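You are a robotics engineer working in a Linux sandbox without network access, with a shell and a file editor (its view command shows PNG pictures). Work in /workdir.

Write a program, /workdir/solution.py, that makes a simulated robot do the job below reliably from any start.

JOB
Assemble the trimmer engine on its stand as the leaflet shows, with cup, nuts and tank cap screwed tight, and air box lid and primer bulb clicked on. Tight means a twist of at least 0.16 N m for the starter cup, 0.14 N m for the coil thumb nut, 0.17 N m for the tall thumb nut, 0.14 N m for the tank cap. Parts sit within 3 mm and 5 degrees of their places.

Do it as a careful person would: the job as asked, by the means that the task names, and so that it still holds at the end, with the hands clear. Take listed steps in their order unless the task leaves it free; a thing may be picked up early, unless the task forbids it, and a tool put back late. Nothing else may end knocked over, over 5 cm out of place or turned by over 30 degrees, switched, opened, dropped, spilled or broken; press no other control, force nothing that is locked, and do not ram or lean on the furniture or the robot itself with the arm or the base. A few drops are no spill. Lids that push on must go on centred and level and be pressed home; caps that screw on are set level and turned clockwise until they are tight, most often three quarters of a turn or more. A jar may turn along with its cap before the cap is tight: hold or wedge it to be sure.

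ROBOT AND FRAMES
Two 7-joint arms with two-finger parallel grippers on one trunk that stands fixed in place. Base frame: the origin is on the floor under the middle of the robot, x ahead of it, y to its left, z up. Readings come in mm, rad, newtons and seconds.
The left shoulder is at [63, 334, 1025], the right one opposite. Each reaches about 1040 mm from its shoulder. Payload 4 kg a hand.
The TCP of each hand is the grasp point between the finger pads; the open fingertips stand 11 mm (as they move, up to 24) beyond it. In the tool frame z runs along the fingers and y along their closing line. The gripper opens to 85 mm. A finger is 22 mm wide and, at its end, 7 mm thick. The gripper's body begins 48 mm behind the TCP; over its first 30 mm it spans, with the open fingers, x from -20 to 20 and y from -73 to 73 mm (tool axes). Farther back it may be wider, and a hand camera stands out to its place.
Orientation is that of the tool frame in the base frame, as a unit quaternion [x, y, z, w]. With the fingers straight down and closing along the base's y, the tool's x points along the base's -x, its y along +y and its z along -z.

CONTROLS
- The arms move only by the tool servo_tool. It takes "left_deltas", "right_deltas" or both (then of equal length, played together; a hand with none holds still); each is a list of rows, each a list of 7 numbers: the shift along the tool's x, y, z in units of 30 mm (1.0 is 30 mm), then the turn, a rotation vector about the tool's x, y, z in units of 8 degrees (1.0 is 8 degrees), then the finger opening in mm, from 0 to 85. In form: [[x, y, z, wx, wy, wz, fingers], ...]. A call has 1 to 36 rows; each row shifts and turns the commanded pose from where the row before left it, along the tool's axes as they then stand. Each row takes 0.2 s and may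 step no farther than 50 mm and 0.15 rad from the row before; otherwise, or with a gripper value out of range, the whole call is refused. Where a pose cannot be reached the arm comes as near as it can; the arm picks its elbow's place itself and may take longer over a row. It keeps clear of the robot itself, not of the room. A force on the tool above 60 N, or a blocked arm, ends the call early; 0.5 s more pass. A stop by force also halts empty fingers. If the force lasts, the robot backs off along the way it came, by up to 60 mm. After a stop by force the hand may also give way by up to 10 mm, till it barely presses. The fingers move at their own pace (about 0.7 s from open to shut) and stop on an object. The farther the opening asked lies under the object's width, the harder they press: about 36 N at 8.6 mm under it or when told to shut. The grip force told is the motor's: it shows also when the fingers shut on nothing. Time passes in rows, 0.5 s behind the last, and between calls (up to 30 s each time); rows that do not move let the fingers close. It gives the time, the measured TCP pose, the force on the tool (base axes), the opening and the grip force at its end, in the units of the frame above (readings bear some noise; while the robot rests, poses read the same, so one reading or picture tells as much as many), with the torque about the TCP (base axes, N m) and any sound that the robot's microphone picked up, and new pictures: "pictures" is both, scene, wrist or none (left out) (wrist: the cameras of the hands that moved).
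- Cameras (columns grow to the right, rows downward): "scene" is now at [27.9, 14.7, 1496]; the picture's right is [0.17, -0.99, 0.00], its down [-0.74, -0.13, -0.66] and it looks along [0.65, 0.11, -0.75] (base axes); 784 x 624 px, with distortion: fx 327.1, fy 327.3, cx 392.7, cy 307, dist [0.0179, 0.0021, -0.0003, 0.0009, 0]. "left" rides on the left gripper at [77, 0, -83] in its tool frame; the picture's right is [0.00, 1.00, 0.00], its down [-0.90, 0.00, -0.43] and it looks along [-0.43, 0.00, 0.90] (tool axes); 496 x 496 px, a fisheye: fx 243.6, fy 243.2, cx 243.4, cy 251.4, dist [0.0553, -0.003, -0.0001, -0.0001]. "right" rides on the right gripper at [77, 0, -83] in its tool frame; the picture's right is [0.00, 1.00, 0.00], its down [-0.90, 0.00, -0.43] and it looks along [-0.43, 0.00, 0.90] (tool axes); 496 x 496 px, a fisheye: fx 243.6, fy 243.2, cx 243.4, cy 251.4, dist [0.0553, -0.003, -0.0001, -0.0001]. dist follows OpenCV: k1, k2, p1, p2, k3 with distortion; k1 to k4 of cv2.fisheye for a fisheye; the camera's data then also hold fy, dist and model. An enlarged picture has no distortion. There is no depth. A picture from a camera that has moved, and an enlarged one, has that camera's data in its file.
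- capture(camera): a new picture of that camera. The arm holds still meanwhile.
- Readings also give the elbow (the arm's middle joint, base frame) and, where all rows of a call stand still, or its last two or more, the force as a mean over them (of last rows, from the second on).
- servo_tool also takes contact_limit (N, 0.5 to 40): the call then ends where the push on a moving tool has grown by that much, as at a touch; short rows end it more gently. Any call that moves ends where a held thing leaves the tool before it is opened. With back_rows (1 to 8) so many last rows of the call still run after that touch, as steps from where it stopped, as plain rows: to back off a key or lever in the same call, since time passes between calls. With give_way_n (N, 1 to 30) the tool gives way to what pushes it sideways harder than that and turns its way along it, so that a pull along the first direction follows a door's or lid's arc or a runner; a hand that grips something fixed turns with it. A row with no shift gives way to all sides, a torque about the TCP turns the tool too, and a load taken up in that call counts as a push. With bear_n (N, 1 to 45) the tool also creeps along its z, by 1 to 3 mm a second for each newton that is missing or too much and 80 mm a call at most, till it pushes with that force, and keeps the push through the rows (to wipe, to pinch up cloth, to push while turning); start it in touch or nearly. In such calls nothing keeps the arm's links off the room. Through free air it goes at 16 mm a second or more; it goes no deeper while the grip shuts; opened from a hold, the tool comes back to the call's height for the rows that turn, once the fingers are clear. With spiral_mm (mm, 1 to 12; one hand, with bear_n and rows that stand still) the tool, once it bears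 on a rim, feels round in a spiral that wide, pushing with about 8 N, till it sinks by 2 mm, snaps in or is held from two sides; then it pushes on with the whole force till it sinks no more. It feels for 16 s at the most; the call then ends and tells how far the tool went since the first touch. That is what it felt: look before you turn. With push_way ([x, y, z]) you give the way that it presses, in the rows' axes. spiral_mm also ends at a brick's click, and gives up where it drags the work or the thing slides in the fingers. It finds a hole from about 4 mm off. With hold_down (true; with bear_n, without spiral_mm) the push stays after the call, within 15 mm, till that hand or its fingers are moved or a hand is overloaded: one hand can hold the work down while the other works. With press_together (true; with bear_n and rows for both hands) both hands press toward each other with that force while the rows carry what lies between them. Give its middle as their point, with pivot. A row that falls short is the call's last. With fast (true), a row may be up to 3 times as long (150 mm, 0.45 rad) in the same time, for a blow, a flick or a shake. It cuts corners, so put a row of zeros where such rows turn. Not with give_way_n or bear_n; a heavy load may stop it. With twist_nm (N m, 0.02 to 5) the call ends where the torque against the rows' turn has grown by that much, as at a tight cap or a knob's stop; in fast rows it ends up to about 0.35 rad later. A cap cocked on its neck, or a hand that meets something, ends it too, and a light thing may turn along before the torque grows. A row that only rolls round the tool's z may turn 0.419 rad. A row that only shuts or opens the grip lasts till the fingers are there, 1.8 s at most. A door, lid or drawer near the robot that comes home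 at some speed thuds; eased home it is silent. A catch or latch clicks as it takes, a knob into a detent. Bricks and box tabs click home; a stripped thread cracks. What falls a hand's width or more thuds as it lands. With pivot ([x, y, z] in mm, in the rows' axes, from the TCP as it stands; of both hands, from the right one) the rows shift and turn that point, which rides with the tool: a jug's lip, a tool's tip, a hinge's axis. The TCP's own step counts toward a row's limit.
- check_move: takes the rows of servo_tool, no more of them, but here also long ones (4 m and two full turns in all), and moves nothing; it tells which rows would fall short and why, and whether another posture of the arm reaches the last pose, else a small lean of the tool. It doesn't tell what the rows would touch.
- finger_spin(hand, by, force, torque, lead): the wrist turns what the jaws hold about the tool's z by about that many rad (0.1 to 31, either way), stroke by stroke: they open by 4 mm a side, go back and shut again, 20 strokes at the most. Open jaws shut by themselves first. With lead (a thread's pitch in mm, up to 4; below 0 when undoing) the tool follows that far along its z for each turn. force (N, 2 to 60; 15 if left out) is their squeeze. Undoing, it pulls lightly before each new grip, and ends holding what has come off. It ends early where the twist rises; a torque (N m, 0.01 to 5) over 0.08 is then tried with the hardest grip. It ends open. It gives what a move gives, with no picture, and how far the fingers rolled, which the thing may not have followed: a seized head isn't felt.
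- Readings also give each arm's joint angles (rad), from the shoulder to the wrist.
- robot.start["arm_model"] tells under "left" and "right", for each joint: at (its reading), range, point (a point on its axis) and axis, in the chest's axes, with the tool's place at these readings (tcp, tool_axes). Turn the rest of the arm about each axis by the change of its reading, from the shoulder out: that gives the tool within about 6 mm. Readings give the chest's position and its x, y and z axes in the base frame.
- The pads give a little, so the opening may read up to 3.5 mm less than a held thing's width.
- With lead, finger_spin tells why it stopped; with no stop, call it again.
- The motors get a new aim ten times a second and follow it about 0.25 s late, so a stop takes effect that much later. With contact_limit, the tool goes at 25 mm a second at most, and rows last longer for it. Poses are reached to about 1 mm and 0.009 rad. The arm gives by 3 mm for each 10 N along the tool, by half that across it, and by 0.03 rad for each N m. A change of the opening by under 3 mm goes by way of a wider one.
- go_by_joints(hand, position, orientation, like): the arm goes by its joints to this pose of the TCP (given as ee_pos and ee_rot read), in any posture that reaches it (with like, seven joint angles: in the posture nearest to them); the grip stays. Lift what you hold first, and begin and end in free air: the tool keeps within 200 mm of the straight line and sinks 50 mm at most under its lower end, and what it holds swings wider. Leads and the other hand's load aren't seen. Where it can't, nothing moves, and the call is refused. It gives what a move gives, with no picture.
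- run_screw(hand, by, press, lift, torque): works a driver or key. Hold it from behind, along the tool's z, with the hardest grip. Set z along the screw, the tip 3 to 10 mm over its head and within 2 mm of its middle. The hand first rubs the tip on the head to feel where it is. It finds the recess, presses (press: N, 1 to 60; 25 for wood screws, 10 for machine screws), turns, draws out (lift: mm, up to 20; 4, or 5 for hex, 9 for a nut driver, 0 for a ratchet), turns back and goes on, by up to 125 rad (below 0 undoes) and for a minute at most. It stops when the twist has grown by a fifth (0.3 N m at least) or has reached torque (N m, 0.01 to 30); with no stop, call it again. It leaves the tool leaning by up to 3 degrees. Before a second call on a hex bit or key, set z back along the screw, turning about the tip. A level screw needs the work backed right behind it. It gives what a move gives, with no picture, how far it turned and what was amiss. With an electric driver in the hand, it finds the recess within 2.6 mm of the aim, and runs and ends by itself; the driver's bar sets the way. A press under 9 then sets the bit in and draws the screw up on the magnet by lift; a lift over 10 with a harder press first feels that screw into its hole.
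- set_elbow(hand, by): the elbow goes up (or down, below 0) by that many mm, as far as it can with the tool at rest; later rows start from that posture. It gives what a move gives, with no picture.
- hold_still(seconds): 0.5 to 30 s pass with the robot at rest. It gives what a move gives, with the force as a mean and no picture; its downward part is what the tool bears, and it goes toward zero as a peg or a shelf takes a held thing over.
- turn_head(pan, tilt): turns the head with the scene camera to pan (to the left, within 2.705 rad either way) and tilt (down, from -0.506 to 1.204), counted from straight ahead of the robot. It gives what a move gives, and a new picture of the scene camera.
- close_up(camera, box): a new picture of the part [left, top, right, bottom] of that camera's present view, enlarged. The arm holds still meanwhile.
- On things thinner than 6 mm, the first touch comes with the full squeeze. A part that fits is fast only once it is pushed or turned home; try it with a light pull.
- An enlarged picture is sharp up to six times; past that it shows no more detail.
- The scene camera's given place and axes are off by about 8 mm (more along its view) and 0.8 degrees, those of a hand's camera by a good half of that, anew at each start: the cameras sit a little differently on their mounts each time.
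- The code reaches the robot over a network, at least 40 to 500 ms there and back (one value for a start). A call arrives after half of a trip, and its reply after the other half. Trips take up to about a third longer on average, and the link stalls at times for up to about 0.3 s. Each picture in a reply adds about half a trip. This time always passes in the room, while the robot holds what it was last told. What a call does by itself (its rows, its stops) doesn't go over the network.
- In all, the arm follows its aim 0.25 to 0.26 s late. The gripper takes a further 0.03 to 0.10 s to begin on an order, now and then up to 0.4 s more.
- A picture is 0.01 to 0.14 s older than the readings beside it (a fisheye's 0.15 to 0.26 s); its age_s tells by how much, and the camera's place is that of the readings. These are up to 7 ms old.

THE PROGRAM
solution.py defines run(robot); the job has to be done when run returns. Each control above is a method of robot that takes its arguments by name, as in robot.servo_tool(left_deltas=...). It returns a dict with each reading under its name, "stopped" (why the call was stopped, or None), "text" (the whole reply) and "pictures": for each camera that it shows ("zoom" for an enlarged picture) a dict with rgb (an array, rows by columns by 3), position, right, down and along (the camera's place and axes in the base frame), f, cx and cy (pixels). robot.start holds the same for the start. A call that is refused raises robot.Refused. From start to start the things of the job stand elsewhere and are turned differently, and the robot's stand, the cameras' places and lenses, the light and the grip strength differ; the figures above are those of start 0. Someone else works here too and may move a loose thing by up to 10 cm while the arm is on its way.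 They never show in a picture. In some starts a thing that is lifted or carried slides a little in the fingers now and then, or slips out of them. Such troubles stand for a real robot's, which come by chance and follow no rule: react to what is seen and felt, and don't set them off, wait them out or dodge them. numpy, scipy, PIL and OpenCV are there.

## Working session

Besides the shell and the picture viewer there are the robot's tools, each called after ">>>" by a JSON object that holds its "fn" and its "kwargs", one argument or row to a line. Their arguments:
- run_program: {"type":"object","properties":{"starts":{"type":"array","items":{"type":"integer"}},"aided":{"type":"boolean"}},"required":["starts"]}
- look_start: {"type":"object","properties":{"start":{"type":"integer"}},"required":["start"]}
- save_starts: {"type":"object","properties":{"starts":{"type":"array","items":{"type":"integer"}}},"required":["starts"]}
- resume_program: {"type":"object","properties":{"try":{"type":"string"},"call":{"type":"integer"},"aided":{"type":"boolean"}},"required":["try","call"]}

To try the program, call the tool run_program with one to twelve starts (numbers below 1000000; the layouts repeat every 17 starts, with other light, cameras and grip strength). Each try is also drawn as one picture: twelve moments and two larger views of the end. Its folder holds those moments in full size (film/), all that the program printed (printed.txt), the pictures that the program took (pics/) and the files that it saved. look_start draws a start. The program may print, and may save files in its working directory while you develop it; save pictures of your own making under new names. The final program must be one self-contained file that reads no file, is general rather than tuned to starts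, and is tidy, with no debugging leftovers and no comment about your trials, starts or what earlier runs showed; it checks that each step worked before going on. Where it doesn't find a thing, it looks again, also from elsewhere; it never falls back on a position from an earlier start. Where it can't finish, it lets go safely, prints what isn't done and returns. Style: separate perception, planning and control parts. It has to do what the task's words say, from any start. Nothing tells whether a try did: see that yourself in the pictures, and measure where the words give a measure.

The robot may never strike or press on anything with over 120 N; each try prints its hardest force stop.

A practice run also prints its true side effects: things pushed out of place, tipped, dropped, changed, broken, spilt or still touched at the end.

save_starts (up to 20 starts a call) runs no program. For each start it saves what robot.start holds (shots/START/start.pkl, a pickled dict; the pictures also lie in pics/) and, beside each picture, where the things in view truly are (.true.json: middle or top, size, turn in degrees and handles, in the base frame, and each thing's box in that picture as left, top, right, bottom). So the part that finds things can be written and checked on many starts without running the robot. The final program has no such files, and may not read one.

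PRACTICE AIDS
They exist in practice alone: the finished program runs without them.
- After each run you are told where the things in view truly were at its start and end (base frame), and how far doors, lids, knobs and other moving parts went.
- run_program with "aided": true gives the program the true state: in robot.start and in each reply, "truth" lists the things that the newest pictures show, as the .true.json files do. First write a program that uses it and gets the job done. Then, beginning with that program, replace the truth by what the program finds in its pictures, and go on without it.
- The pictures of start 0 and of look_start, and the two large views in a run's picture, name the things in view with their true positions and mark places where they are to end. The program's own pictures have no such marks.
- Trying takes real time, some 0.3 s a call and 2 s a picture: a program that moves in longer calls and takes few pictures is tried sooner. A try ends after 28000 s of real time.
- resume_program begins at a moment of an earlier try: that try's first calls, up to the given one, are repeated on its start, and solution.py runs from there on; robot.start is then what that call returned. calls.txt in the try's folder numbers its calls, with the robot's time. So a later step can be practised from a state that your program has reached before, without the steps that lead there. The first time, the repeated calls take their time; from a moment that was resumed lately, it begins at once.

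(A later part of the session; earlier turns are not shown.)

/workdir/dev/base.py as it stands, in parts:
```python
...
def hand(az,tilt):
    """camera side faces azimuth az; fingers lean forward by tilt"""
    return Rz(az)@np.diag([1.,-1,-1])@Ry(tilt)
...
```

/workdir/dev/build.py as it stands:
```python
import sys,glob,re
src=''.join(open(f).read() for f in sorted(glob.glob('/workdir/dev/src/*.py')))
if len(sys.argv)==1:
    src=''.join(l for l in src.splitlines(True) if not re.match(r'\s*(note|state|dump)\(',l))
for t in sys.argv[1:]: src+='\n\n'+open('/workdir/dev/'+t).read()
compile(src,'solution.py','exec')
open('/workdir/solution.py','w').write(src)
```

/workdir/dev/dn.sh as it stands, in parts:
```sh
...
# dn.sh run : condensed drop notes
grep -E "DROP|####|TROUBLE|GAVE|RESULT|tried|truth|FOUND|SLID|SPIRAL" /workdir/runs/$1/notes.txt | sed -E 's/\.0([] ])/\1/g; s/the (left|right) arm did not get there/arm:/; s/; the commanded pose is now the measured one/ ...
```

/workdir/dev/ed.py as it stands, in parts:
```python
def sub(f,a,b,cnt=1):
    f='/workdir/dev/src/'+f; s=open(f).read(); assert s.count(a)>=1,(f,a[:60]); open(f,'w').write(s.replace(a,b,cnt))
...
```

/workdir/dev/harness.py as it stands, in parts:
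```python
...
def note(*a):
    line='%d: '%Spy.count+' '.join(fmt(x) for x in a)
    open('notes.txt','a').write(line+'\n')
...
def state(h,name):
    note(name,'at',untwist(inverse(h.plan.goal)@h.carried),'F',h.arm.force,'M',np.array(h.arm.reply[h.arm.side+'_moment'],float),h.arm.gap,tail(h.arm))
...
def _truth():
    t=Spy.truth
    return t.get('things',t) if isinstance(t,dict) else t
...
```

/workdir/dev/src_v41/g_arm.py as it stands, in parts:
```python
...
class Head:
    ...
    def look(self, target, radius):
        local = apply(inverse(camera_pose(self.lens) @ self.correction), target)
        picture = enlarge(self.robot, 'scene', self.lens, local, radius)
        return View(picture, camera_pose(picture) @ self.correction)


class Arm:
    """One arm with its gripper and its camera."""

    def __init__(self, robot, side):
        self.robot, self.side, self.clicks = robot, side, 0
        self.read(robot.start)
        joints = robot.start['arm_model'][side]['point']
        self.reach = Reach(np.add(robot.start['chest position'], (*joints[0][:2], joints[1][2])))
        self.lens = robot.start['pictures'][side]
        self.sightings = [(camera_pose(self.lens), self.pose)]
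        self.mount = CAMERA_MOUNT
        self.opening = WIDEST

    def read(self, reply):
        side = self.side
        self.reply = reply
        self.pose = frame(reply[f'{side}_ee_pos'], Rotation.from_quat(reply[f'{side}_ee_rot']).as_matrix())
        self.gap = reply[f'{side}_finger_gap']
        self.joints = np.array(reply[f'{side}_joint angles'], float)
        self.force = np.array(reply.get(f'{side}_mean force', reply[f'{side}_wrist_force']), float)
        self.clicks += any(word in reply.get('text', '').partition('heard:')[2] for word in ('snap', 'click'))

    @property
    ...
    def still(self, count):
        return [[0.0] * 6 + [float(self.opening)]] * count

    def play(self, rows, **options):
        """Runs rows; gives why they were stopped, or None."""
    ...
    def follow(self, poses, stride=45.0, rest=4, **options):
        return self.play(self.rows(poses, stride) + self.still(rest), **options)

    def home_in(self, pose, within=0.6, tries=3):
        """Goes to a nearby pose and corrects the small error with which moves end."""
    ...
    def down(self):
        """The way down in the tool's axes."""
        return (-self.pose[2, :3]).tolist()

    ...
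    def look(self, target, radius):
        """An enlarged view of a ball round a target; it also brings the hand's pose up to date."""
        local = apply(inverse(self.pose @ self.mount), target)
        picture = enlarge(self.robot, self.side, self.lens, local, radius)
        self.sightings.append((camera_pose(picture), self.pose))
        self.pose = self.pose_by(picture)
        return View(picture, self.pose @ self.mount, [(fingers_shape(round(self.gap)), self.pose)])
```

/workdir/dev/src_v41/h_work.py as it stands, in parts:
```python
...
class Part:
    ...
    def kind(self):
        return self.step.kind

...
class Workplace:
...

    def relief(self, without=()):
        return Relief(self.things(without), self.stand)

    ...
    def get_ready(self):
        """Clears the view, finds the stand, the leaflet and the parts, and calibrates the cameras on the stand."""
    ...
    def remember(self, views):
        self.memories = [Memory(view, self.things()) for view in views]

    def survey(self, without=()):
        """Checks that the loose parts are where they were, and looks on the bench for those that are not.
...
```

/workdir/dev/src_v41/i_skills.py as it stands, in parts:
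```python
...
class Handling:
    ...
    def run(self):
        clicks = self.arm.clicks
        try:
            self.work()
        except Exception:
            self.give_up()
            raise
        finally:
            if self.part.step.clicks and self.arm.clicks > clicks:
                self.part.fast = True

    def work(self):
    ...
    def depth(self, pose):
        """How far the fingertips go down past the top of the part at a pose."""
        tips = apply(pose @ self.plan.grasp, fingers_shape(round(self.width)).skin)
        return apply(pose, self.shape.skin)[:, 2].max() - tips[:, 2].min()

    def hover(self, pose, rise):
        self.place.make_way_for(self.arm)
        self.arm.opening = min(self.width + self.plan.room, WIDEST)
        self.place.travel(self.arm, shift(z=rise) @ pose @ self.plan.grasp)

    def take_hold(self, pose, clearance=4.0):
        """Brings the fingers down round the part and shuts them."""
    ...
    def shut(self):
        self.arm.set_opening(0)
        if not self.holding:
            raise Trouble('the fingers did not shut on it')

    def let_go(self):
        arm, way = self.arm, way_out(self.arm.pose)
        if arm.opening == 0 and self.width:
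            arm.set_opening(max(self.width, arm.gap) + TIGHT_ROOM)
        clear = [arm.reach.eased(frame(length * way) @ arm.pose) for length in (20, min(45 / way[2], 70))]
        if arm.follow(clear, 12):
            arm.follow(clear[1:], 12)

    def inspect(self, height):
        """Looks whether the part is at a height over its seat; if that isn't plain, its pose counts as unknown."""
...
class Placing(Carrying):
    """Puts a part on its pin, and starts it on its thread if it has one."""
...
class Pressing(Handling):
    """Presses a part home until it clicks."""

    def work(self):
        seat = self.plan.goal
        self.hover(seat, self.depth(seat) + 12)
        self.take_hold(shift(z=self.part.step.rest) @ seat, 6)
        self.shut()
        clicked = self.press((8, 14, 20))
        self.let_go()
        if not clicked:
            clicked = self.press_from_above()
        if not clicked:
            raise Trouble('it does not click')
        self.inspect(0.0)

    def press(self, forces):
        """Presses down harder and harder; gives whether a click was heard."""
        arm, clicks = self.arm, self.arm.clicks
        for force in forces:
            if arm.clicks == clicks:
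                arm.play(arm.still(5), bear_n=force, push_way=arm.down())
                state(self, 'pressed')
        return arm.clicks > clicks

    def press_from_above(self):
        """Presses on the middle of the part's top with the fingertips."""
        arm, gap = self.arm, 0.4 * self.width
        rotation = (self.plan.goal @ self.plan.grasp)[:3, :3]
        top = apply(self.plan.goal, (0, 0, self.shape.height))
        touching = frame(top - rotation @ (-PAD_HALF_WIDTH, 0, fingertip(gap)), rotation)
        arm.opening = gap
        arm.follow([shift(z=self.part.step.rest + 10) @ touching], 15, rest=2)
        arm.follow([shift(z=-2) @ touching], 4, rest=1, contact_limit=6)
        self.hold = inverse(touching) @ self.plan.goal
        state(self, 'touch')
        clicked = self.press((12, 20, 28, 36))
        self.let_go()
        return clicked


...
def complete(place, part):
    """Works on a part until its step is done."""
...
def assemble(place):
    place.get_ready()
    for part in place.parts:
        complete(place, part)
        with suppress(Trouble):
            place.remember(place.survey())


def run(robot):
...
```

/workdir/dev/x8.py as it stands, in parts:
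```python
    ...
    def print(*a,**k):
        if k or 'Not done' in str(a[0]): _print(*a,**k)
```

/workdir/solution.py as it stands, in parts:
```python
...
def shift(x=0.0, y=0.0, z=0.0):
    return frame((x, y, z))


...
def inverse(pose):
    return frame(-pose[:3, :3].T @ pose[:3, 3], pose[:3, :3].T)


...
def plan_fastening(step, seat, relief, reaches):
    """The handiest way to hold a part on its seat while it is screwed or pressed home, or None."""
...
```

>>> {"fn": "run_program", "kwargs": {
  "starts": [51,56,41],
  "aided": true
}}

```text
start 51: the program ran to its end; ended at 335 s after 156 calls; force stops 0; side effects: none; picture: runs/043_start51/film.png
truly, at the start (base frame, mm): finned flywheel middle [601.0, 340.0, 754.0], turned -71.0 degrees; coil spacer middle [579.0, 146.0, 745.0], turned -87.0 degrees; coil spacer middle [609.0, -23.0, 745.0], turned -116.0 degrees; ignition coil middle [540.0, -74.0, 749.0], turned -75.0 degrees; fan cover middle [770.0, 343.0, 771.0], turned -95.0 degrees; pull starter middle [782.0, -135.0, 756.0], turned -82.0 degrees; pleated filter middle [660.0, -91.0, 749.0], turned -95.0 degrees; tank mount middle [623.0, 445.0, 749.0], turned -109.0 degrees; tank mount middle [641.0, 565.0, 749.0], turned -112.0 degrees; fuel tank middle [753.0, 500.0, 773.0], turned -98.0 degrees; starter cup middle [540.0, 243.0, 748.0], turned -104.0 degrees; coil thumb nut middle [516.0, 136.0, 751.0], turned -110.0 degrees; coil thumb nut middle [517.0, 67.0, 751.0], turned -129.0 degrees; tall thumb nut middle [706.0, -309.0, 752.0], turned -94.0 degrees; tall thumb nut middle [891.0, -301.0, 752.0], turned -60.0 degrees; air box lid middle [629.0, -199.0, 750.0], turned -75.0 degrees
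truly, at the end (base frame, mm): finned flywheel middle [601.0, 340.0, 754.0], turned -71.0 degrees; coil spacer middle [579.0, 146.0, 745.0], turned -87.0 degrees; coil spacer middle [609.0, -23.0, 745.0], turned -116.0 degrees; ignition coil middle [540.0, -74.0, 749.0], turned -75.0 degrees; fan cover middle [770.0, 343.0, 771.0], turned -95.0 degrees; pull starter middle [782.0, -135.0, 756.0], turned -82.0 degrees; pleated filter middle [761.0, -16.0, 795.0], turned -90.0 degrees; tank mount middle [623.0, 445.0, 749.0], turned -109.0 degrees; tank mount middle [641.0, 565.0, 749.0], turned -112.0 degrees; fuel tank middle [753.0, 500.0, 773.0], turned -98.0 degrees; starter cup middle [540.0, 243.0, 748.0], turned -104.0 degrees; coil thumb nut middle [516.0, 136.0, 751.0], turned -110.0 degrees; coil thumb nut middle [517.0, 67.0, 751.0], turned -129.0 degrees; tall thumb nut middle [706.0, -309.0, 752.0], turned -94.0 degrees; tall thumb nut middle [891.0, -301.0, 752.0], turned -60.0 degrees; air box lid middle [761.0, -16.0, 800.0], turned -90.0 degrees
air filter: it is not where it was
Not done: flywheel, starter cup, coil spacer, coil spacer, ignition coil, coil thumb nut, coil thumb nut, tank mount, tank mount, fuel tank, tank cap, fan cover, pull starter, tall thumb nut, tall thumb nut

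start 56: the program ran to its end; ended at 290 s after 143 calls; force stops 0; side effects: none; picture: runs/043_start56/film.png
truly, at the start (base frame, mm): finned flywheel middle [573.0, 345.0, 754.0], turned -94.0 degrees; coil spacer middle [600.0, 258.0, 745.0], turned -56.0 degrees; coil spacer middle [607.0, -9.0, 745.0], turned -97.0 degrees; ignition coil middle [579.0, -98.0, 749.0], turned -85.0 degrees; fan cover middle [747.0, 350.0, 771.0], turned -93.0 degrees; pull starter middle [861.0, -146.0, 756.0], turned -89.0 degrees; pleated filter middle [730.0, -94.0, 749.0], turned -85.0 degrees; tank mount middle [539.0, 429.0, 749.0], turned -111.0 degrees; tank mount middle [624.0, 557.0, 749.0], turned -96.0 degrees; fuel tank middle [745.0, 496.0, 773.0], turned -77.0 degrees; starter cup middle [538.0, 250.0, 748.0], turned -88.0 degrees; coil thumb nut middle [612.0, 116.0, 751.0], turned -115.0 degrees; coil thumb nut middle [522.0, 118.0, 751.0], turned -74.0 degrees; tall thumb nut middle [764.0, -228.0, 752.0], turned -84.0 degrees; tall thumb nut middle [919.0, -284.0, 752.0], turned -115.0 degrees; air box lid middle [636.0, -203.0, 750.0], turned -102.0 degrees
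truly, at the end (base frame, mm): finned flywheel middle [573.0, 345.0, 754.0], turned -94.0 degrees; coil spacer middle [600.0, 258.0, 745.0], turned -56.0 degrees; coil spacer middle [607.0, -9.0, 745.0], turned -97.0 degrees; ignition coil middle [579.0, -98.0, 749.0], turned -85.0 degrees; fan cover middle [747.0, 350.0, 771.0], turned -93.0 degrees; pull starter middle [861.0, -146.0, 756.0], turned -89.0 degrees; pleated filter middle [761.0, -16.0, 795.0], turned -89.0 degrees; tank mount middle [539.0, 429.0, 749.0], turned -111.0 degrees; tank mount middle [624.0, 557.0, 749.0], turned -96.0 degrees; fuel tank middle [745.0, 496.0, 773.0], turned -77.0 degrees; starter cup middle [538.0, 250.0, 748.0], turned -88.0 degrees; coil thumb nut middle [612.0, 116.0, 751.0], turned -115.0 degrees; coil thumb nut middle [522.0, 118.0, 751.0], turned -74.0 degrees; tall thumb nut middle [764.0, -228.0, 752.0], turned -84.0 degrees; tall thumb nut middle [919.0, -284.0, 752.0], turned -115.0 degrees; air box lid middle [761.0, -16.0, 799.0], turned -90.0 degrees
Not done: flywheel, starter cup, coil spacer, coil spacer, ignition coil, coil thumb nut, coil thumb nut, tank mount, tank mount, fuel tank, tank cap, fan cover, pull starter, tall thumb nut, tall thumb nut

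start 41: the program ran to its end; ended at 349 s after 165 calls; force stops 0; side effects: none; picture: runs/043_start41/film.png
truly, at the start (base frame, mm): finned flywheel middle [601.0, 343.0, 754.0], turned -124.0 degrees; coil spacer middle [618.0, 59.0, 745.0], turned -56.0 degrees; coil spacer middle [573.0, 70.0, 745.0], turned -61.0 degrees; ignition coil middle [561.0, -79.0, 749.0], turned -66.0 degrees; fan cover middle [765.0, 340.0, 771.0], turned -94.0 degrees; pull starter middle [870.0, -149.0, 756.0], turned -82.0 degrees; pleated filter middle [651.0, -156.0, 749.0], turned -116.0 degrees; tank mount middle [612.0, 481.0, 749.0], turned -73.0 degrees; tank mount middle [545.0, 476.0, 749.0], turned -87.0 degrees; fuel tank middle [899.0, 517.0, 773.0], turned -62.0 degrees; starter cup middle [531.0, 234.0, 748.0], turned -80.0 degrees; coil thumb nut middle [547.0, 32.0, 751.0], turned -89.0 degrees; coil thumb nut middle [520.0, 115.0, 751.0], turned -75.0 degrees; tall thumb nut middle [758.0, -213.0, 752.0], turned -97.0 degrees; tall thumb nut middle [696.0, -336.0, 752.0], turned -115.0 degrees; air box lid middle [684.0, -239.0, 750.0], turned -96.0 degrees
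truly, at the end (base frame, mm): finned flywheel middle [601.0, 343.0, 754.0], turned -124.0 degrees; coil spacer middle [618.0, 59.0, 745.0], turned -56.0 degrees; coil spacer middle [573.0, 70.0, 745.0], turned -61.0 degrees; ignition coil middle [561.0, -79.0, 749.0], turned -66.0 degrees; fan cover middle [765.0, 340.0, 771.0], turned -94.0 degrees; pull starter middle [870.0, -149.0, 756.0], turned -82.0 degrees; pleated filter middle [761.0, -16.0, 795.0], turned -90.0 degrees; tank mount middle [612.0, 481.0, 749.0], turned -73.0 degrees; tank mount middle [545.0, 476.0, 749.0], turned -87.0 degrees; fuel tank middle [899.0, 517.0, 773.0], turned -62.0 degrees; starter cup middle [531.0, 234.0, 748.0], turned -80.0 degrees; coil thumb nut middle [547.0, 32.0, 751.0], turned -89.0 degrees; coil thumb nut middle [520.0, 115.0, 751.0], turned -75.0 degrees; tall thumb nut middle [758.0, -213.0, 752.0], turned -97.0 degrees; tall thumb nut middle [696.0, -336.0, 752.0], turned -115.0 degrees; air box lid middle [761.0, -16.0, 799.0], turned -90.0 degrees
Not done: flywheel, starter cup, coil spacer, coil spacer, ignition coil, coil thumb nut, coil thumb nut, tank mount, tank mount, fuel tank, tank cap, fan cover, pull starter, tall thumb nut, tall thumb nut
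```

```bash
cd /workdir/dev && python3 build.py; for s in 51 56 41; do echo == $s; grep -E "####|TRUE|shut|pull|pressed|lowered|SPIRAL|inspected|TROUBLE|CRASH" ../runs/043_start$s/notes.txt | sed -E 's/ M \[[^]]*\]//; s/stopped in row.*(heard.*)/\1/' | cut -c1-150; grep -E "^#|heard" ../runs/043_start$s/calls.log | grep -B1 heard | cut -c1-100 | tr '\n' ' '; done
```

```text
== 51
51: #### 7 primer bulb Placing right tilt 8 8 grip 21 to [691.0 -16.0 785.0] 0 from [529.0 -195.0 739.0] 0
63: lowered at [0.07 -0.08 1.3 0.00 -0.00 0.02] F [-3.2 -0.58 4.7] 21.00 
66: inspected [-0.10 -0.17 2.1 -0.09 0.28 0.00] [0.98 0.98 0.98 0.98]
66: #### 7 primer bulb Trying right tilt 8 8 grip 21 to [691.0 -16.0 785.0] 0 from [691.0 -16.0 785.0] 0
68: TRUE []
72: shut at [-0.45 -0.49 0.79 -0.16 0.13 0.07] F [-0.09 0.51 0.58] 20.90 
73: pull at [-0.45 -0.39 0.79 -0.16 0.13 0.07] F [0.63 0.53 -0.17] 20.90 
74: pull at [-0.50 -0.41 0.78 -0.20 0.24 0.07] F [-0.02 0.38 -3.0] 20.90 
75: TRUE []
76: pressed at [-0.35 -0.46 0.80 -0.08 -0.09 0.07] F [-5.3 -2.6 5.5] 20.90 
77: pressed at [0.66 0.36 -0.09 0.17 -0.12 0.19] F [-8.6 -4.0 11.8] 20.50 
78: pressed at [1.7 1.5 -1.5 0.40 -0.40 0.08] F [-8.2 -3.5 17.6] 19.80 
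81: inspected [0.13 -0.27 2.5 -0.09 0.33 0.00] [0.90 0.94 0.95 0.47]
81: TRUE []
85: #### 8 air filter Placing right tilt 16 16 grip 42 to [761.0 -16.0 785.0] 0 from [660.0 -91.0 739.0] 0
88: TROUBLE it is not where it was
98: #### 8 air filter Placing right tilt 16 16 grip 42 to [761.0 -16.0 785.0] 0 from [601.0 -137.0 739.0] 0
110: lowered at [-0.13 -0.31 7.0 -0.16 0.02 -0.02] F [-0.60 0.20 0.00] 41.60 stopped in row 4 (right hand): the force on the tool changed by as much a
111: SPIRAL at [0.47 0.06 -0.28 -0.11 0.36 -0.49] F [-1.8 -0.26 5.3] 41.60 stopped in row 2 (right hand): it sank and bears again, or is held from two
114: inspected [0.32 0.21 0.52 -0.19 -0.11 -0.61] [0.94 0.94 0.94 0.59]
118: #### 9 air box lid Placing right tilt 16 16 grip 55.50 to [761.0 -16.0 788.0] 0 from [629.0 -200.0 739.0] 0
132: lowered at [1.1 0.59 4.5 0.06 0.03 0.14] F [-2.1 -1.5 6.6] 56.10 
133: SPIRAL at [0.32 0.30 -0.79 0.17 -2.4 -0.54] F [-0.48 -0.62 7.2] 55.40 heard: snap | stopped in row 2 (right hand): it sank and bears again, or is
136: inspected [-0.45 0.00 0.34 -0.08 -0.19 -0.12] [0.99 0.99 0.99 0.36]
136: #### 9 air box lid Trying right tilt 16 16 grip 55.50 to [761.0 -16.0 788.0] 0 from [761.0 -16.0 788.0] 0
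138: TRUE [(799.0, [789.0, 809.0])]
142: shut at [0.26 0.32 1.5 0.34 0.02 0.02] F [0.42 0.06 2.3] 55.40 
143: pull at [0.21 0.32 1.5 0.34 0.13 0.02] F [0.91 0.14 0.83] 55.40 
144: pull at [0.21 0.32 1.6 0.34 0.13 0.02] F [0.57 0.10 -1.4] 55.40 
145: pull at [0.31 0.32 1.6 0.34 0.13 0.02] F [0.27 0.41 -4.4] 55.40 
146: TRUE [(799.0, [789.0, 809.0])]
147: pressed at [0.26 0.32 1.5 0.34 0.02 0.02] F [-5.6 -2.0 5.5] 55.40 
148: pressed at [0.43 0.32 1.4 0.32 -0.33 0.13] F [-8.9 -3.6 12.8] 55.40 
149: pressed at [0.54 0.42 1.1 0.34 -0.55 0.02] F [-12.8 -5.6 18.2] 55.40 
152: inspected [-0.16 0.15 1.7 -0.23 -0.10 -0.05] [0.99 0.99 0.99 0.34]
152: TRUE [(800.0, [790.0, 810.0])]
#64 servo_tool {'right_deltas': '3 rows'} heard: snap -- #133 servo_tool {'bear_n': 10, 'push_way': [-0.2754175646282189, 0.005977072215118573, 0.96130611134 heard: snap -- #150 servo_tool {'right_deltas': '3 rows'} heard: pop == 56
50: #### 7 primer bulb Placing right tilt 8 8 grip 21 to [691.0 -16.0 786.0] 0 from [557.0 -256.0 740.0] 0
62: lowered at [0.00 -0.10 1.0 0.12 -0.32 -0.40] F [1.1 -1.5 3.1] 20.90 
65: inspected [-0.12 -0.11 0.87 0.14 -0.16 -0.00] [0.98 0.98 0.96 0.59]
65: #### 7 primer bulb Trying right tilt 8 8 grip 21 to [691.0 -16.0 786.0] 0 from [691.0 -16.0 786.0] 0
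67: TRUE []
71: shut at [0.28 0.31 1.4 0.07 -0.16 0.07] F [-0.23 0.38 0.12] 20.90 
72: pull at [0.28 0.31 1.4 0.07 -0.16 0.07] F [-0.23 0.47 0.10] 20.90 
73: pull at [0.30 0.26 1.4 -0.03 -0.19 -0.05] F [0.46 -1.7 -1.8] 20.90 
74: pull at [0.28 0.31 1.4 0.07 -0.16 0.07] F [0.79 -0.79 -4.6] 20.90 
75: TRUE []
76: pressed at [0.38 0.35 1.4 0.15 -0.37 0.06] F [-5.2 -3.0 6.2] 20.90 
77: pressed at [0.42 0.31 1.4 0.29 -0.44 0.07] F [-8.2 -4.6 12.5] 20.90 
78: pressed at [1.2 0.75 0.36 0.37 -0.65 0.06] F [-10.0 -5.5 17.8] 20.90 
81: inspected [-0.14 -0.14 1.4 0.12 -0.05 0.00] [0.95 0.92 0.92 0.44]
81: TRUE []
85: #### 8 air filter Placing right tilt 20 20 grip 42 to [761.0 -16.0 786.0] 0 from [730.0 -94.0 740.0] 0
99: lowered at [0.24 -0.19 -0.19 -0.20 -0.12 0.12] F [-0.97 -0.64 3.2] 41.80 
102: inspected [0.20 0.02 0.40 -0.05 0.42 0.16] [1.0 1.0 1.0 0.66]
106: #### 9 air box lid Placing right tilt 16 16 grip 55.50 to [761.0 -16.0 789.0] 0 from [636.0 -202.0 740.0] 0
119: lowered at [-1.6 -0.76 4.6 0.15 0.27 0.18] F [-2.5 -1.6 6.9] 55.60 
120: SPIRAL at [-0.25 0.45 -0.29 0.10 0.85 -0.17] F [-1.6 -1.5 7.5] 55.60 heard: snap | stopped in row 2 (right hand): it sank and bears again, or is 
123: inspected [0.08 0.34 0.34 0.01 -0.04 -0.04] [1.00 1.00 1.00 0.53]
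123: #### 9 air box lid Trying right tilt 16 16 grip 55.50 to [761.0 -16.0 789.0] 0 from [761.0 -16.0 789.0] 0
125: TRUE [(799.0, [789.0, 809.0])]
129: shut at [-0.46 -0.28 1.6 -0.19 0.26 -0.29] F [-0.31 -0.40 2.5] 55.70 
130: pull at [-0.66 -0.28 1.6 -0.19 0.26 -0.29] F [-0.12 -0.15 1.0] 55.70 
131: pull at [-0.15 -0.08 2.9 -0.19 0.26 -0.29] F [-0.28 -0.84 1.1] 55.70 
132: pull at [-0.05 0.02 3.9 -0.19 0.26 -0.29] F [0.00 -0.27 -0.22] 55.70 
133: TRUE [(801.0, [791.0, 811.0])]
134: pressed at [-0.09 0.02 2.8 -0.20 0.13 -0.29] F [-2.6 -1.4 5.7] 55.70 
135: pressed at [0.01 0.08 2.6 -0.07 0.13 -0.39] F [-5.8 -2.9 12.5] 55.70 
136: pressed at [-0.28 -0.48 1.6 -0.20 -0.10 -0.29] F [-9.2 -5.2 17.9] 55.70 heard: snap
139: inspected [-0.01 -0.30 0.15 -0.03 0.04 0.06] [0.99 0.99 0.51 0.41]
139: TRUE [(799.0, [789.0, 809.0])]
#63 servo_tool {'right_deltas': '3 rows'} heard: snap -- #120 servo_tool {'bear_n': 10, 'push_way': [-0.2791827918279182, -0.0008460084600846008, 0.960237602 heard: snap -- #128 servo_tool {'right_deltas': '3 rows'} heard: pop -- #136 servo_tool {'bear_n': 20, 'push_way': [-0.2734773618481235, -0.0011529754172029537, 0.961877748 heard: snap == 41
51: #### 7 primer bulb Placing right tilt 8 8 grip 21 to [692.0 -16.0 786.0] 0 from [587.0 -169.0 740.0] 0
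63: lowered at [-0.23 0.11 1.0 0.04 -0.20 0.34] F [-1.4 -0.30 4.9] 19.30 
66: inspected [0.09 -0.32 2.0 0.13 -0.01 -0.00] [0.99 0.99 0.99 0.99]
66: #### 7 primer bulb Pressing right tilt 8 8 grip 21 to [692.0 -16.0 786.0] 0 from [692.0 -16.0 786.0] 0
71: pressed at [1.2 1.3 1.6 0.23 -0.14 0.22] F [-5.0 0.61 6.6] 19.10 
72: pressed at [0.67 1.5 0.45 0.26 -0.25 0.21] F [-7.0 -0.67 11.7] 19.10 heard: snap
75: inspected [-0.13 0.02 1.3 -0.16 -0.29 -0.00] [1.00 1.00 1.00 0.48]
75: #### 7 primer bulb Trying right tilt 8 8 grip 21 to [692.0 -16.0 786.0] 0 from [692.0 -16.0 786.0] 0
77: TRUE []
81: shut at [-0.58 0.59 1.3 0.26 -0.13 -0.26] F [-0.25 1.1 -0.05] 19.30 
82: pull at [-0.58 0.59 1.3 0.26 -0.13 -0.26] F [-0.34 0.94 0.25] 19.30 
83: pull at [-0.58 0.59 1.3 0.26 -0.13 -0.26] F [0.50 2.5 -1.7] 19.30 
84: pull at [-0.68 0.60 1.4 0.26 -0.13 -0.26] F [0.64 1.1 -4.0] 19.30 
85: TRUE []
86: pressed at [-0.63 0.61 1.5 0.29 -0.24 -0.26] F [-5.0 -1.9 5.8] 19.30 
87: pressed at [-0.24 0.79 0.77 0.46 -0.43 -0.25] F [-8.3 -3.0 12.1] 19.30 
88: pressed at [1.2 1.6 -2.1 0.54 -0.76 -0.26] F [-7.6 -3.2 16.9] 19.30 
91: inspected [0.03 -0.14 2.0 -0.00 -0.09 -0.00] [0.97 0.98 0.99 0.61]
91: TRUE []
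95: #### 8 air filter Placing right tilt 16 16 grip 42 to [762.0 -16.0 786.0] 0 from [653.0 -157.0 740.0] 0
108: lowered at [-1.3 -0.56 7.4 -0.20 0.10 -0.09] F [-0.50 0.10 0.50] 42.40 stopped in row 5 (right hand): the force on the tool changed by as much as
109: SPIRAL at [1.5 1.0 3.3 -1.0 3.7 -0.31] F [-1.4 -0.29 7.5] 42.40 stopped in row 2 (right hand): it sank and bears again, or is held from two sides
110: SPIRAL at [0.32 0.72 -2.4 -0.19 2.6 -0.08] F [1.2 -0.47 7.3] 42.40 stopped in row 2 (right hand): it sank and bears again, or is held from two si
113: inspected [0.74 0.71 0.67 -0.89 0.65 0.21] [0.96 0.95 0.95 0.73]
117: #### 9 air box lid Placing right tilt 16 16 grip 55.50 to [762.0 -16.0 789.0] 0 from [687.0 -239.0 740.0] 0
131: lowered at [0.60 0.77 8.2 0.17 0.04 0.02] F [-1.0 -0.20 0.50] 55.60 stopped in row 6 (right hand): the force on the tool changed by as much as wa
132: SPIRAL at [-0.70 -0.60 0.46 0.61 -0.19 0.19] F [-2.2 -0.07 7.2] 55.60 stopped in row 2 (right hand): it sank and bears again, or is held from two
135: inspected [-0.30 -0.58 1.3 0.58 -0.22 0.15] [0.98 0.97 0.97 0.38]
135: #### 9 air box lid Pressing right tilt 16 16 grip 55.50 to [762.0 -16.0 789.0] 0 from [762.0 -16.0 789.0] 0
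140: pressed at [0.47 0.20 0.71 0.26 -0.10 0.24] F [-3.0 -1.1 6.1] 56.20 
141: pressed at [0.53 0.36 0.41 0.39 -0.21 0.14] F [-6.1 -2.5 12.3] 56.20 
142: pressed at [0.49 0.10 -1.1 0.29 -0.55 0.01] F [-9.6 -3.9 17.4] 55.70 heard: snap
145: inspected [-0.66 -0.62 0.13 0.35 -0.34 -0.03] [0.98 0.98 0.97 0.41]
145: #### 9 air box lid Trying right tilt 16 16 grip 55.50 to [762.0 -16.0 789.0] 0 from [762.0 -16.0 789.0] 0
147: TRUE [(799.0, [789.0, 809.0])]
151: shut at [-0.04 0.02 2.2 -0.23 0.13 -0.41] F [0.27 -0.14 2.4] 55.70 
152: pull at [-0.04 0.02 2.2 -0.23 0.13 -0.41] F [0.45 -2.0 0.91] 55.70 
153: pull at [-0.04 0.02 2.2 -0.23 0.13 -0.41] F [0.77 -2.4 -0.61] 55.70 
154: pull at [-0.04 0.02 2.2 -0.23 0.13 -0.41] F [1.0 -2.3 -0.55] 55.70 
155: TRUE [(799.0, [789.0, 809.0])]
156: pressed at [-0.04 0.02 2.2 -0.23 0.13 -0.41] F [-2.5 -4.0 6.5] 55.70 
157: pressed at [0.13 -0.04 2.1 -0.33 -0.21 -0.54] F [-6.0 -5.7 12.7] 55.70 
158: pressed at [0.59 -0.10 1.3 -0.44 -0.55 -0.55] F [-9.1 -7.0 18.1] 55.70 
161: inspected [-0.65 -0.61 0.10 0.41 -0.38 -0.04] [0.97 0.97 0.96 0.39]
161: TRUE [(799.0, [789.0, 809.0])]
#72 servo_tool {'bear_n': 14, 'push_way': [-0.14330838769561924, 0.0021864941476773744, 0.9896756667 heard: snap -- #89 servo_tool {'right_deltas': '3 rows'} heard: pop -- #142 servo_tool {'bear_n': 20, 'push_way': [-0.27920837029118617, 0.006791911705147835, 0.9602065173 heard: snap 
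```

```bash
cd /workdir/runs; python3 - <<'EOF'
import glob,re,collections
words=collections.Counter()
for f in sorted(glob.glob('*/calls.log')):
    t=open(f).read().split('\n#')
    try: notes=[(int(m[1]),m[2],m[3]) for m in re.finditer(r'(?m)^(\d+): #### \d+ (.*) (Placing|Pressing|Screwing|Carrying|Pushing|Trying) ',open(f.replace('calls.log','notes.txt')).read())]
    except: notes=[]
    out=[]
    for c in t:
        if 'heard:' in c:
            w=c.split('heard:')[1].split('\n')[0].strip(); words[w]+=1
            n=int(c.lstrip('#').split()[0]); cur=[x for x in notes if x[0]<n]
            if 'thud' not in w: out.append('%d %s %s %s'%(n,w,'bear' if 'bear_n' in c.split('\n')[0] else '', ' '.join(x[:5] for x in (cur[-1][1].split()[-1],cur[-1][2])) if cur else ''))
    if any('snap' not in o for o in out): print(f.split('/')[0],' | '.join(out))
print(words)
EOF
head -c 600 041_start60/calls.txt; ls 041_start60
```

```text
027_start22 618 snap bear bulb Press | 654 snap bear lid Placi | 655 pop  lid Placi
043_start41 72 snap bear bulb Press | 89 pop  bulb Tryin | 142 snap bear lid Press
043_start51 64 snap  bulb Placi | 133 snap bear lid Placi | 150 pop  lid Tryin
043_start56 63 snap  bulb Placi | 120 snap bear lid Placi | 128 pop  lid Tryin | 136 snap bear lid Tryin
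Counter({'snap': 52, 'thud': 15, 'thud, thud': 6, 'pop': 4})
1 8.7 s go_by_joints
2 16.9 s go_by_joints
3 18.6 s turn_head
4 19.3 s close_up
5 21.4 s turn_head
6 22.1 s close_up
7 23.3 s close_up
8 29.0 s servo_tool
9 30.5 s servo_tool
10 31.0 s close_up
11 34.8 s servo_tool
12 37.9 s set_elbow
13 41.0 s servo_tool
14 43.2 s set_elbow
15 44.6 s servo_tool
16 45.0 s close_up
17 48.6 s servo_tool
18 51.6 s servo_tool
19 53.1 s servo_tool
20 53.5 s close_up
21 57.4 s servo_tool
22 61.4 s set_elbow
23 64.4 s servo_tool
24 66.4 s set_elbow
25 67.8 s servo_tool
26 68.3 s close_up
27 73.0 s servo_tool
28 76.8 s servo_tool
29 83.2 s servo_tool
30 84.7 s servo_tcalls.txt
film
film.png
pics
printed.txt
solution.py
```

```bash
cd /workdir/runs; cat > /workdir/dev/cl.py <<'EOF'
import sys,re
def show(run,a,b):
    t=open(f'/workdir/runs/{run}/calls.log').read().split('\n#')
    for c in t:
        n=int(c.lstrip('#').split()[0])
        if a<=n<=b:
            h=c.split('\n')[0]; side='left' if 'left' in h else 'right'
            g=lambda k:(re.search(r'(?m)^%s: (.*)'%k,c) or [0,''])[1]
            print(re.sub(r"'push_way': \[.*?\], |servo_tool|_deltas|'","",h)[:60].ljust(50),g('time_s'),g(side+'_ee_pos'),'F',g(side+'_wrist_force'),'M',g(side+'_moment'),g(side+'_finger_gap'),g(side+'_gripper_force'),g('heard'))
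if __name__=='__main__': show(sys.argv[1],int(sys.argv[2]),int(sys.argv[3]))
EOF
for x in "027_start22 651 657" "043_start51 131 135" "043_start51 146 151" "043_start41 86 90" "043_start56 119 122" "043_start56 126 129" "043_start56 135 138" "043_start41 140 144" "043_start41 157 160"; do echo $x; python3 /workdir/dev/cl.py $x; done; grep -E "^65[0-9]" 027_start22/notes.txt | cut -c1-200
```

```text
027_start22 651 657
651  {right: 4 rows}                               1452.9 [759.8, -14.7, 835.9] F [-0.4, 0.6, -0.1] M [0.01, -0.01, 0.03] 55.7 44.5 
652  {right: 4 rows}                               1454.4 [758.6, -15.8, 835.9] F [0.1, -0.1, -0.5] M [0.0, 0.0, 0.02] 55.7 44.3 
653  {right: 7 rows, contact_limit: 8}             1456.5 [758.8, -17.2, 822.6] F [-0.9, -1.9, 6.4] M [0.14, -0.01, 0.0] 55.7 44.5 
654  {right: 2 rows, bear_n: 10, spiral_mm: 3}     1460.0 [758.6, -15.6, 818.4] F [-0.5, 1.2, -0.3] M [0.1, -0.17, 0.29] 55.7 44.5 snap
655  {right: 3 rows}                               1461.5 [758.5, -15.6, 818.3] F [-1.2, 0.0, -0.6] M [0.0, 0.01, 0.0] 63.0 0.0 pop
656  {right: 9 rows}                               1464.0 [758.1, -15.4, 862.9] F [0.1, -0.4, 0.3] M [-0.05, -0.01, 0.0] 63.0 0.0 
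657 close_up {camera: right, box: [166, 194, 323, 351]}   F  M    
043_start51 131 135
131  {right: 4 rows}                               287.1 [756.7, -15.9, 834.8] F [0.0, 0.8, 0.0] M [-0.04, 0.01, -0.05] 56.1 26.8 
132  {contact_limit: 8, right: 7 rows}             289.4 [758.2, -15.7, 821.2] F [-2.2, -1.6, 6.3] M [0.04, 0.24, 0.05] 56.1 26.6 
133  {bear_n: 10, spiral_mm: 3, right: 2 rows}     294.3 [756.2, -16.0, 815.7] F [0.4, 0.0, 1.4] M [-0.01, 0.01, 0.0] 55.4 26.1 snap
134  {right: 3 rows}                               296.0 [756.2, -16.0, 815.7] F [0.0, -0.2, -0.1] M [0.03, 0.0, 0.03] 62.8 0.1 
135  {right: 9 rows}                               298.7 [756.2, -16.4, 860.1] F [0.1, -0.2, 0.4] M [0.05, 0.0, -0.01] 62.8 0.1 
043_start51 146 151
146 close_up {camera: right, box: [154, 195, 364, 405]}   F  M    
147  {bear_n: 8, right: 5 rows}                    316.9 [757.0, -16.1, 817.9] F [-6.8, -1.9, 7.7] M [-0.15, 0.27, -0.02] 55.4 26.5 
148  {bear_n: 14, right: 5 rows}                   318.8 [757.0, -16.1, 817.8] F [-9.3, -3.4, 13.9] M [-0.15, 0.18, -0.03] 55.4 26.9 
149  {bear_n: 20, right: 5 rows}                   320.7 [757.0, -16.0, 817.5] F [-13.8, -6.1, 19.5] M [-0.2, 0.1, -0.04] 55.4 26.9 
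150  {right: 3 rows}                               323.4 [757.4, -15.9, 817.7] F [0.1, -0.2, -0.3] M [0.01, 0.0, -0.02] 63.1 0.0 pop
151  {right: 9 rows}                               326.0 [757.7, -16.7, 841.8] F [-0.1, 0.5, 1.0] M [0.01, 0.0, 0.01] 63.1 0.0 
043_start41 86 90
86  {bear_n: 8, right: 5 rows}                     180.5 [688.7, -17.5, 814.0] F [-6.2, -3.4, 8.7] M [-0.03, 0.14, 0.05] 19.3 24.9 
87  {bear_n: 14, right: 5 rows}                    182.2 [689.0, -17.4, 813.3] F [-7.9, -3.2, 12.5] M [-0.04, 0.16, 0.0] 19.3 25.1 
88  {bear_n: 20, right: 5 rows}                    184.1 [690.3, -16.6, 810.4] F [-8.0, -2.8, 20.8] M [-0.04, 0.21, -0.02] 19.3 24.9 
89  {right: 3 rows}                                186.7 [690.3, -16.5, 811.5] F [0.1, -0.7, 0.0] M [-0.01, 0.01, -0.04] 27.6 0.1 pop
90  {right: 9 rows}                                189.3 [688.6, -17.6, 837.0] F [-0.2, 0.4, 0.5] M [-0.01, -0.02, 0.0] 27.6 0.1 
043_start56 119 122
119  {contact_limit: 8, right: 7 rows}             245.1 [757.6, -14.8, 820.9] F [-1.3, -1.4, 6.9] M [-0.06, 0.24, 0.03] 55.6 35.7 
120  {bear_n: 10, spiral_mm: 3, right: 2 rows}     251.4 [756.0, -16.0, 816.0] F [0.1, -0.8, 0.8] M [-0.03, -0.02, -0.01] 55.6 35.7 snap
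121  {right: 3 rows}                               253.0 [756.0, -16.0, 816.0] F [-0.4, 1.1, 0.4] M [0.0, 0.03, -0.02] 62.7 0.1 
122  {right: 9 rows}                               255.6 [756.0, -16.0, 860.8] F [-0.1, 0.2, 0.4] M [0.0, 0.01, 0.0] 62.7 0.1 
043_start56 126 129
126  {right: 3 rows}                               260.4 [755.9, -15.4, 838.3] F [0.1, -0.6, -0.6] M [-0.01, 0.01, 0.02] 66.6 0.1 
127  {contact_limit: 8, right: 6 rows}             262.4 [756.0, -15.8, 818.0] F [0.2, 0.2, 0.2] M [-0.03, 0.02, 0.0] 66.6 0.0 
128  {right: 3 rows}                               264.0 [756.4, -15.8, 818.8] F [-0.1, 0.2, 1.5] M [-0.03, 0.01, -0.02] 55.7 35.3 pop
129  {right: 3 rows}                               265.4 [756.2, -15.8, 818.8] F [0.7, 0.0, 1.8] M [0.0, 0.0, -0.02] 55.7 35.4 
043_start56 135 138
135  {bear_n: 14, right: 5 rows}                   274.8 [756.6, -15.5, 819.8] F [-6.4, -2.2, 13.2] M [-0.07, 0.12, -0.03] 55.7 35.4 
136  {bear_n: 20, right: 5 rows}                   276.6 [756.2, -16.0, 818.8] F [-10.0, -5.0, 19.2] M [-0.1, 0.2, 0.0] 55.7 35.6 snap
137  {right: 3 rows}                               279.0 [756.2, -16.0, 818.9] F [1.1, 0.1, -0.2] M [0.03, -0.02, 0.01] 62.7 0.2 
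138  {right: 9 rows}                               281.6 [757.3, -15.3, 847.0] F [-0.5, 0.5, -0.5] M [-0.01, -0.01, 0.03] 62.7 0.1 
043_start41 140 144
140  {bear_n: 8, right: 5 rows}                    305.9 [758.2, -16.0, 817.7] F [-3.4, -2.0, 7.3] M [-0.03, 0.09, 0.01] 56.2 24.6 
141  {bear_n: 14, right: 5 rows}                   307.7 [758.2, -15.9, 817.4] F [-6.2, -2.8, 13.7] M [-0.07, 0.13, -0.04] 56.2 25.4 
142  {bear_n: 20, right: 5 rows}                   309.5 [758.0, -16.1, 815.9] F [-9.0, -3.8, 19.0] M [-0.11, 0.04, -0.11] 55.7 24.8 snap
143  {right: 3 rows}                               311.9 [758.0, -16.1, 815.9] F [0.5, 0.6, -0.4] M [0.01, 0.02, -0.04] 62.7 0.1 
144  {right: 9 rows}                               314.5 [758.4, -17.3, 843.5] F [0.5, 0.4, -0.8] M [0.02, 0.02, -0.02] 62.7 0.1 
043_start41 157 160
157  {bear_n: 14, right: 5 rows}                   333.9 [757.8, -15.9, 819.1] F [-6.7, -5.9, 14.2] M [-0.15, 0.12, 0.02] 55.7 24.9 
158  {bear_n: 20, right: 5 rows}                   335.7 [758.1, -15.9, 818.3] F [-10.6, -7.4, 18.4] M [-0.22, 0.05, 0.02] 55.7 25.0 
159  {right: 3 rows}                               338.1 [758.0, -15.9, 818.4] F [0.5, 0.0, -0.3] M [0.0, 0.02, 0.0] 62.9 0.0 
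160  {right: 9 rows}                               340.8 [758.3, -15.9, 846.6] F [0.3, -0.1, 0.8] M [-0.02, 0.0, 0.01] 62.9 0.0 
650: hold [0.01 -0.01 -0.03 0.04 -0.04 -0.01] 0.99 55.70
652: aimed at [0.38 -0.03 18.1 -0.05 -0.41 0.13] F [-0.13 -0.21 -0.18] M [0.00 0.00 0.02] 55.70 
653: lowered at [0.00 1.2 4.8 -0.28 -0.05 0.16] F [-0.95 -1.1 6.4] M [0.14 -0.01 0.00] 55.70 
654: SPIRAL at [0.26 -0.23 0.63 -0.05 -0.17 0.13] F [-0.75 -1.4 7.2] M [0.10 -0.17 0.29] 55.70 heard: snap | stopped in row 2 (right hand): it sank and bears again, or is held from two sides; the comm
657: inspected [0.25 0.24 1.2 -0.12 0.12 0.21] [0.99 0.99 0.99 0.44]
657: #### 10 tank mount Placing left tilt 8 8 grip 0 from [624.0 557.0 740.0] 0
658: travelled 22 [1.6 1.4 -0.30] [-0.28 0.37 0.52 1.8 -0.24 0.90 0.19] -377 
659: travelled 9 [0.27 1.8 -0.72] [-0.31 0.83 0.14 1.4 -0.15 0.80 0.14] 433 
```

```bash
cd /workdir/dev && python3 - <<'EOF'
from ed import sub
sub('g_arm.py',"self.robot, self.side, self.clicks = robot, side, 0","self.robot, self.side, self.sounds = robot, side, []")
sub('g_arm.py',"""        self.clicks += any(word in reply.get('text', '').partition('heard:')[2] for word in ('snap', 'click'))
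""","""        heard = reply.get('text', '').partition('heard:')[2].partition('\\n')[0]
        self.sounds += [(sound, self.position) for sound in heard.replace(',', ' ').split()]
""")
sub('g_arm.py','''    """One arm with its gripper and its camera."""''','''    """One arm with its gripper and its camera. It notes the sounds during its moves, and where the hand was."""''')
sub('h_work.py','''    def relief(self, without=()):
''','''    def heed_sounds(self):
        """A snap makes fast, and a pop undoes, the click-on part whose seat was nearest to the hand."""
        catches = [part for part in self.parts if part.step.clicks]
        for arm in self.arms.values():
            for sound, position in arm.sounds:
                if sound in ('snap', 'click', 'pop'):
                    part = min(catches, key=lambda part: np.linalg.norm(self.seat(part)[:2, 3] - position[:2]))
                    part.fast = sound != 'pop'
                    part.done &= part.fast
                    print(f'{part.kind.name}: {"clicked on" if part.fast else "came loose again"}')
            arm.sounds.clear()

    def relief(self, without=()):
''')
sub('i_skills.py','''        clicks = self.arm.clicks
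        try:
            self.work()''','''        try:
            self.work()''')
sub('i_skills.py','''            if self.part.step.clicks and self.arm.clicks > clicks:
                self.part.fast = True
''','''            self.place.heed_sounds()
''')
sub('i_skills.py','''    """Presses a part home until it clicks."""

''','''    """Presses a part home until it clicks and stays so."""

    def clicked(self):
        self.place.heed_sounds()
        return self.part.fast

''')
sub('i_skills.py','''        clicked = self.press((8, 14, 20))
        self.let_go()
        if not clicked:
            clicked = self.press_from_above()
        if not clicked:
''','''        self.press((8, 14, 20))
        if not self.clicked():
            self.press_from_above()
        if not self.clicked():
''')
sub('i_skills.py','''        """Presses down harder and harder; gives whether a click was heard."""
        arm, clicks = self.arm, self.arm.clicks
        for force in forces:
            if arm.clicks == clicks:
                arm.play(arm.still(5), bear_n=force, push_way=arm.down())
                state(self, 'pressed')
        return arm.clicks > clicks
''','''        """Presses down harder and harder until a click is heard, and lets go."""
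        arm = self.arm
        for force in forces:
            if not self.clicked():
                arm.play(arm.still(5), bear_n=force, push_way=arm.down())
                state(self, 'pressed')
        self.let_go()
''')
sub('i_skills.py','''        clicked = self.press((12, 20, 28, 36))
        self.let_go()
        return clicked
''','''        self.press((12, 20, 28, 36))
''')
sub('i_skills.py','''    place.get_ready()
    for part in place.parts:
        complete(place, part)
''','''    """Takes the steps in their order, going back to one whose part has come loose."""
    place.get_ready()
    for _ in range(2 * len(place.parts)):
        part = next((part for part in place.parts if not part.done), None)
        if part is None:
            return
        complete(place, part)
''')
EOF
cat > x13.py <<'EOF'
import os,re
_start=int(re.findall(r'start(\d+)',os.getcwd()+' start0')[0])
def _z(k): return [(x['centre'][2],x['foot_top_z']) for x in _truth() if k in x['name']]
ABOVE=_start in (57,58)
if ABOVE:
    def _soft(self):
        arm, step = self.arm, self.part.step
        if not step.clicks: return _ins(self)
        arm.home_in(shift(z=step.entry + 3) @ self.plan.goal @ inverse(self.hold))
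        arm.follow([shift(z=step.rest + 1.5 - self.height) @ arm.pose], 4, rest=2, contact_limit=8); state(self,'lowered')
        return self.height<step.rest+3 or _ins(self)
    _ins=Placing.insert; Placing.insert=_soft
    _press=Pressing.press
    Pressing.press=lambda self,forces:_press(self,() if forces[0]==8 else forces)
class Trying(Pressing):
    def work(self):
        seat=self.plan.goal; arm=self.arm; k=self.part.kind.name.split()[-1]
        self.hover(seat, self.depth(seat) + 12)
        self.look(seat); note('TRUE',_z(k))
        self.take_hold(shift(z=self.part.step.rest) @ seat, 6)
        self.shut(); arm.play(arm.still(3)); state(self,'shut')
        for _ in range(9):
            arm.follow([shift(z=1)@arm.pose],1,rest=3); state(self,'pull')
            if not self.clicked(): break
        arm.follow([shift(z=1.5-self.height)@arm.pose],2,rest=2,contact_limit=4)
        self.let_go(); self.inspect(0.0); note('TRUE',_z(k))
_assemble=assemble
def assemble(place):
    ready=place.get_ready
    ready(); place.get_ready=lambda:None
    for k,p in enumerate(place.parts): p.done=k not in(7,8,9)
    _assemble(place)
    if not ABOVE:
        for k in (7,9):
            part=place.parts[k]
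            Trying(place,part,plan_fastening(part.step,place.seat(part),place.relief(without=[part]),place.reaches)).run()
        with suppress(Trouble): place.remember(place.survey())
        _assemble(place)
EOF
python3 build.py && python3 unused.py && awk 'length>120' ../solution.py | wc -l; python3 build.py harness.py x13.py
```

```text
unused global-ish ['numpy', '_']
spots {'known'}
undefined []
0
```

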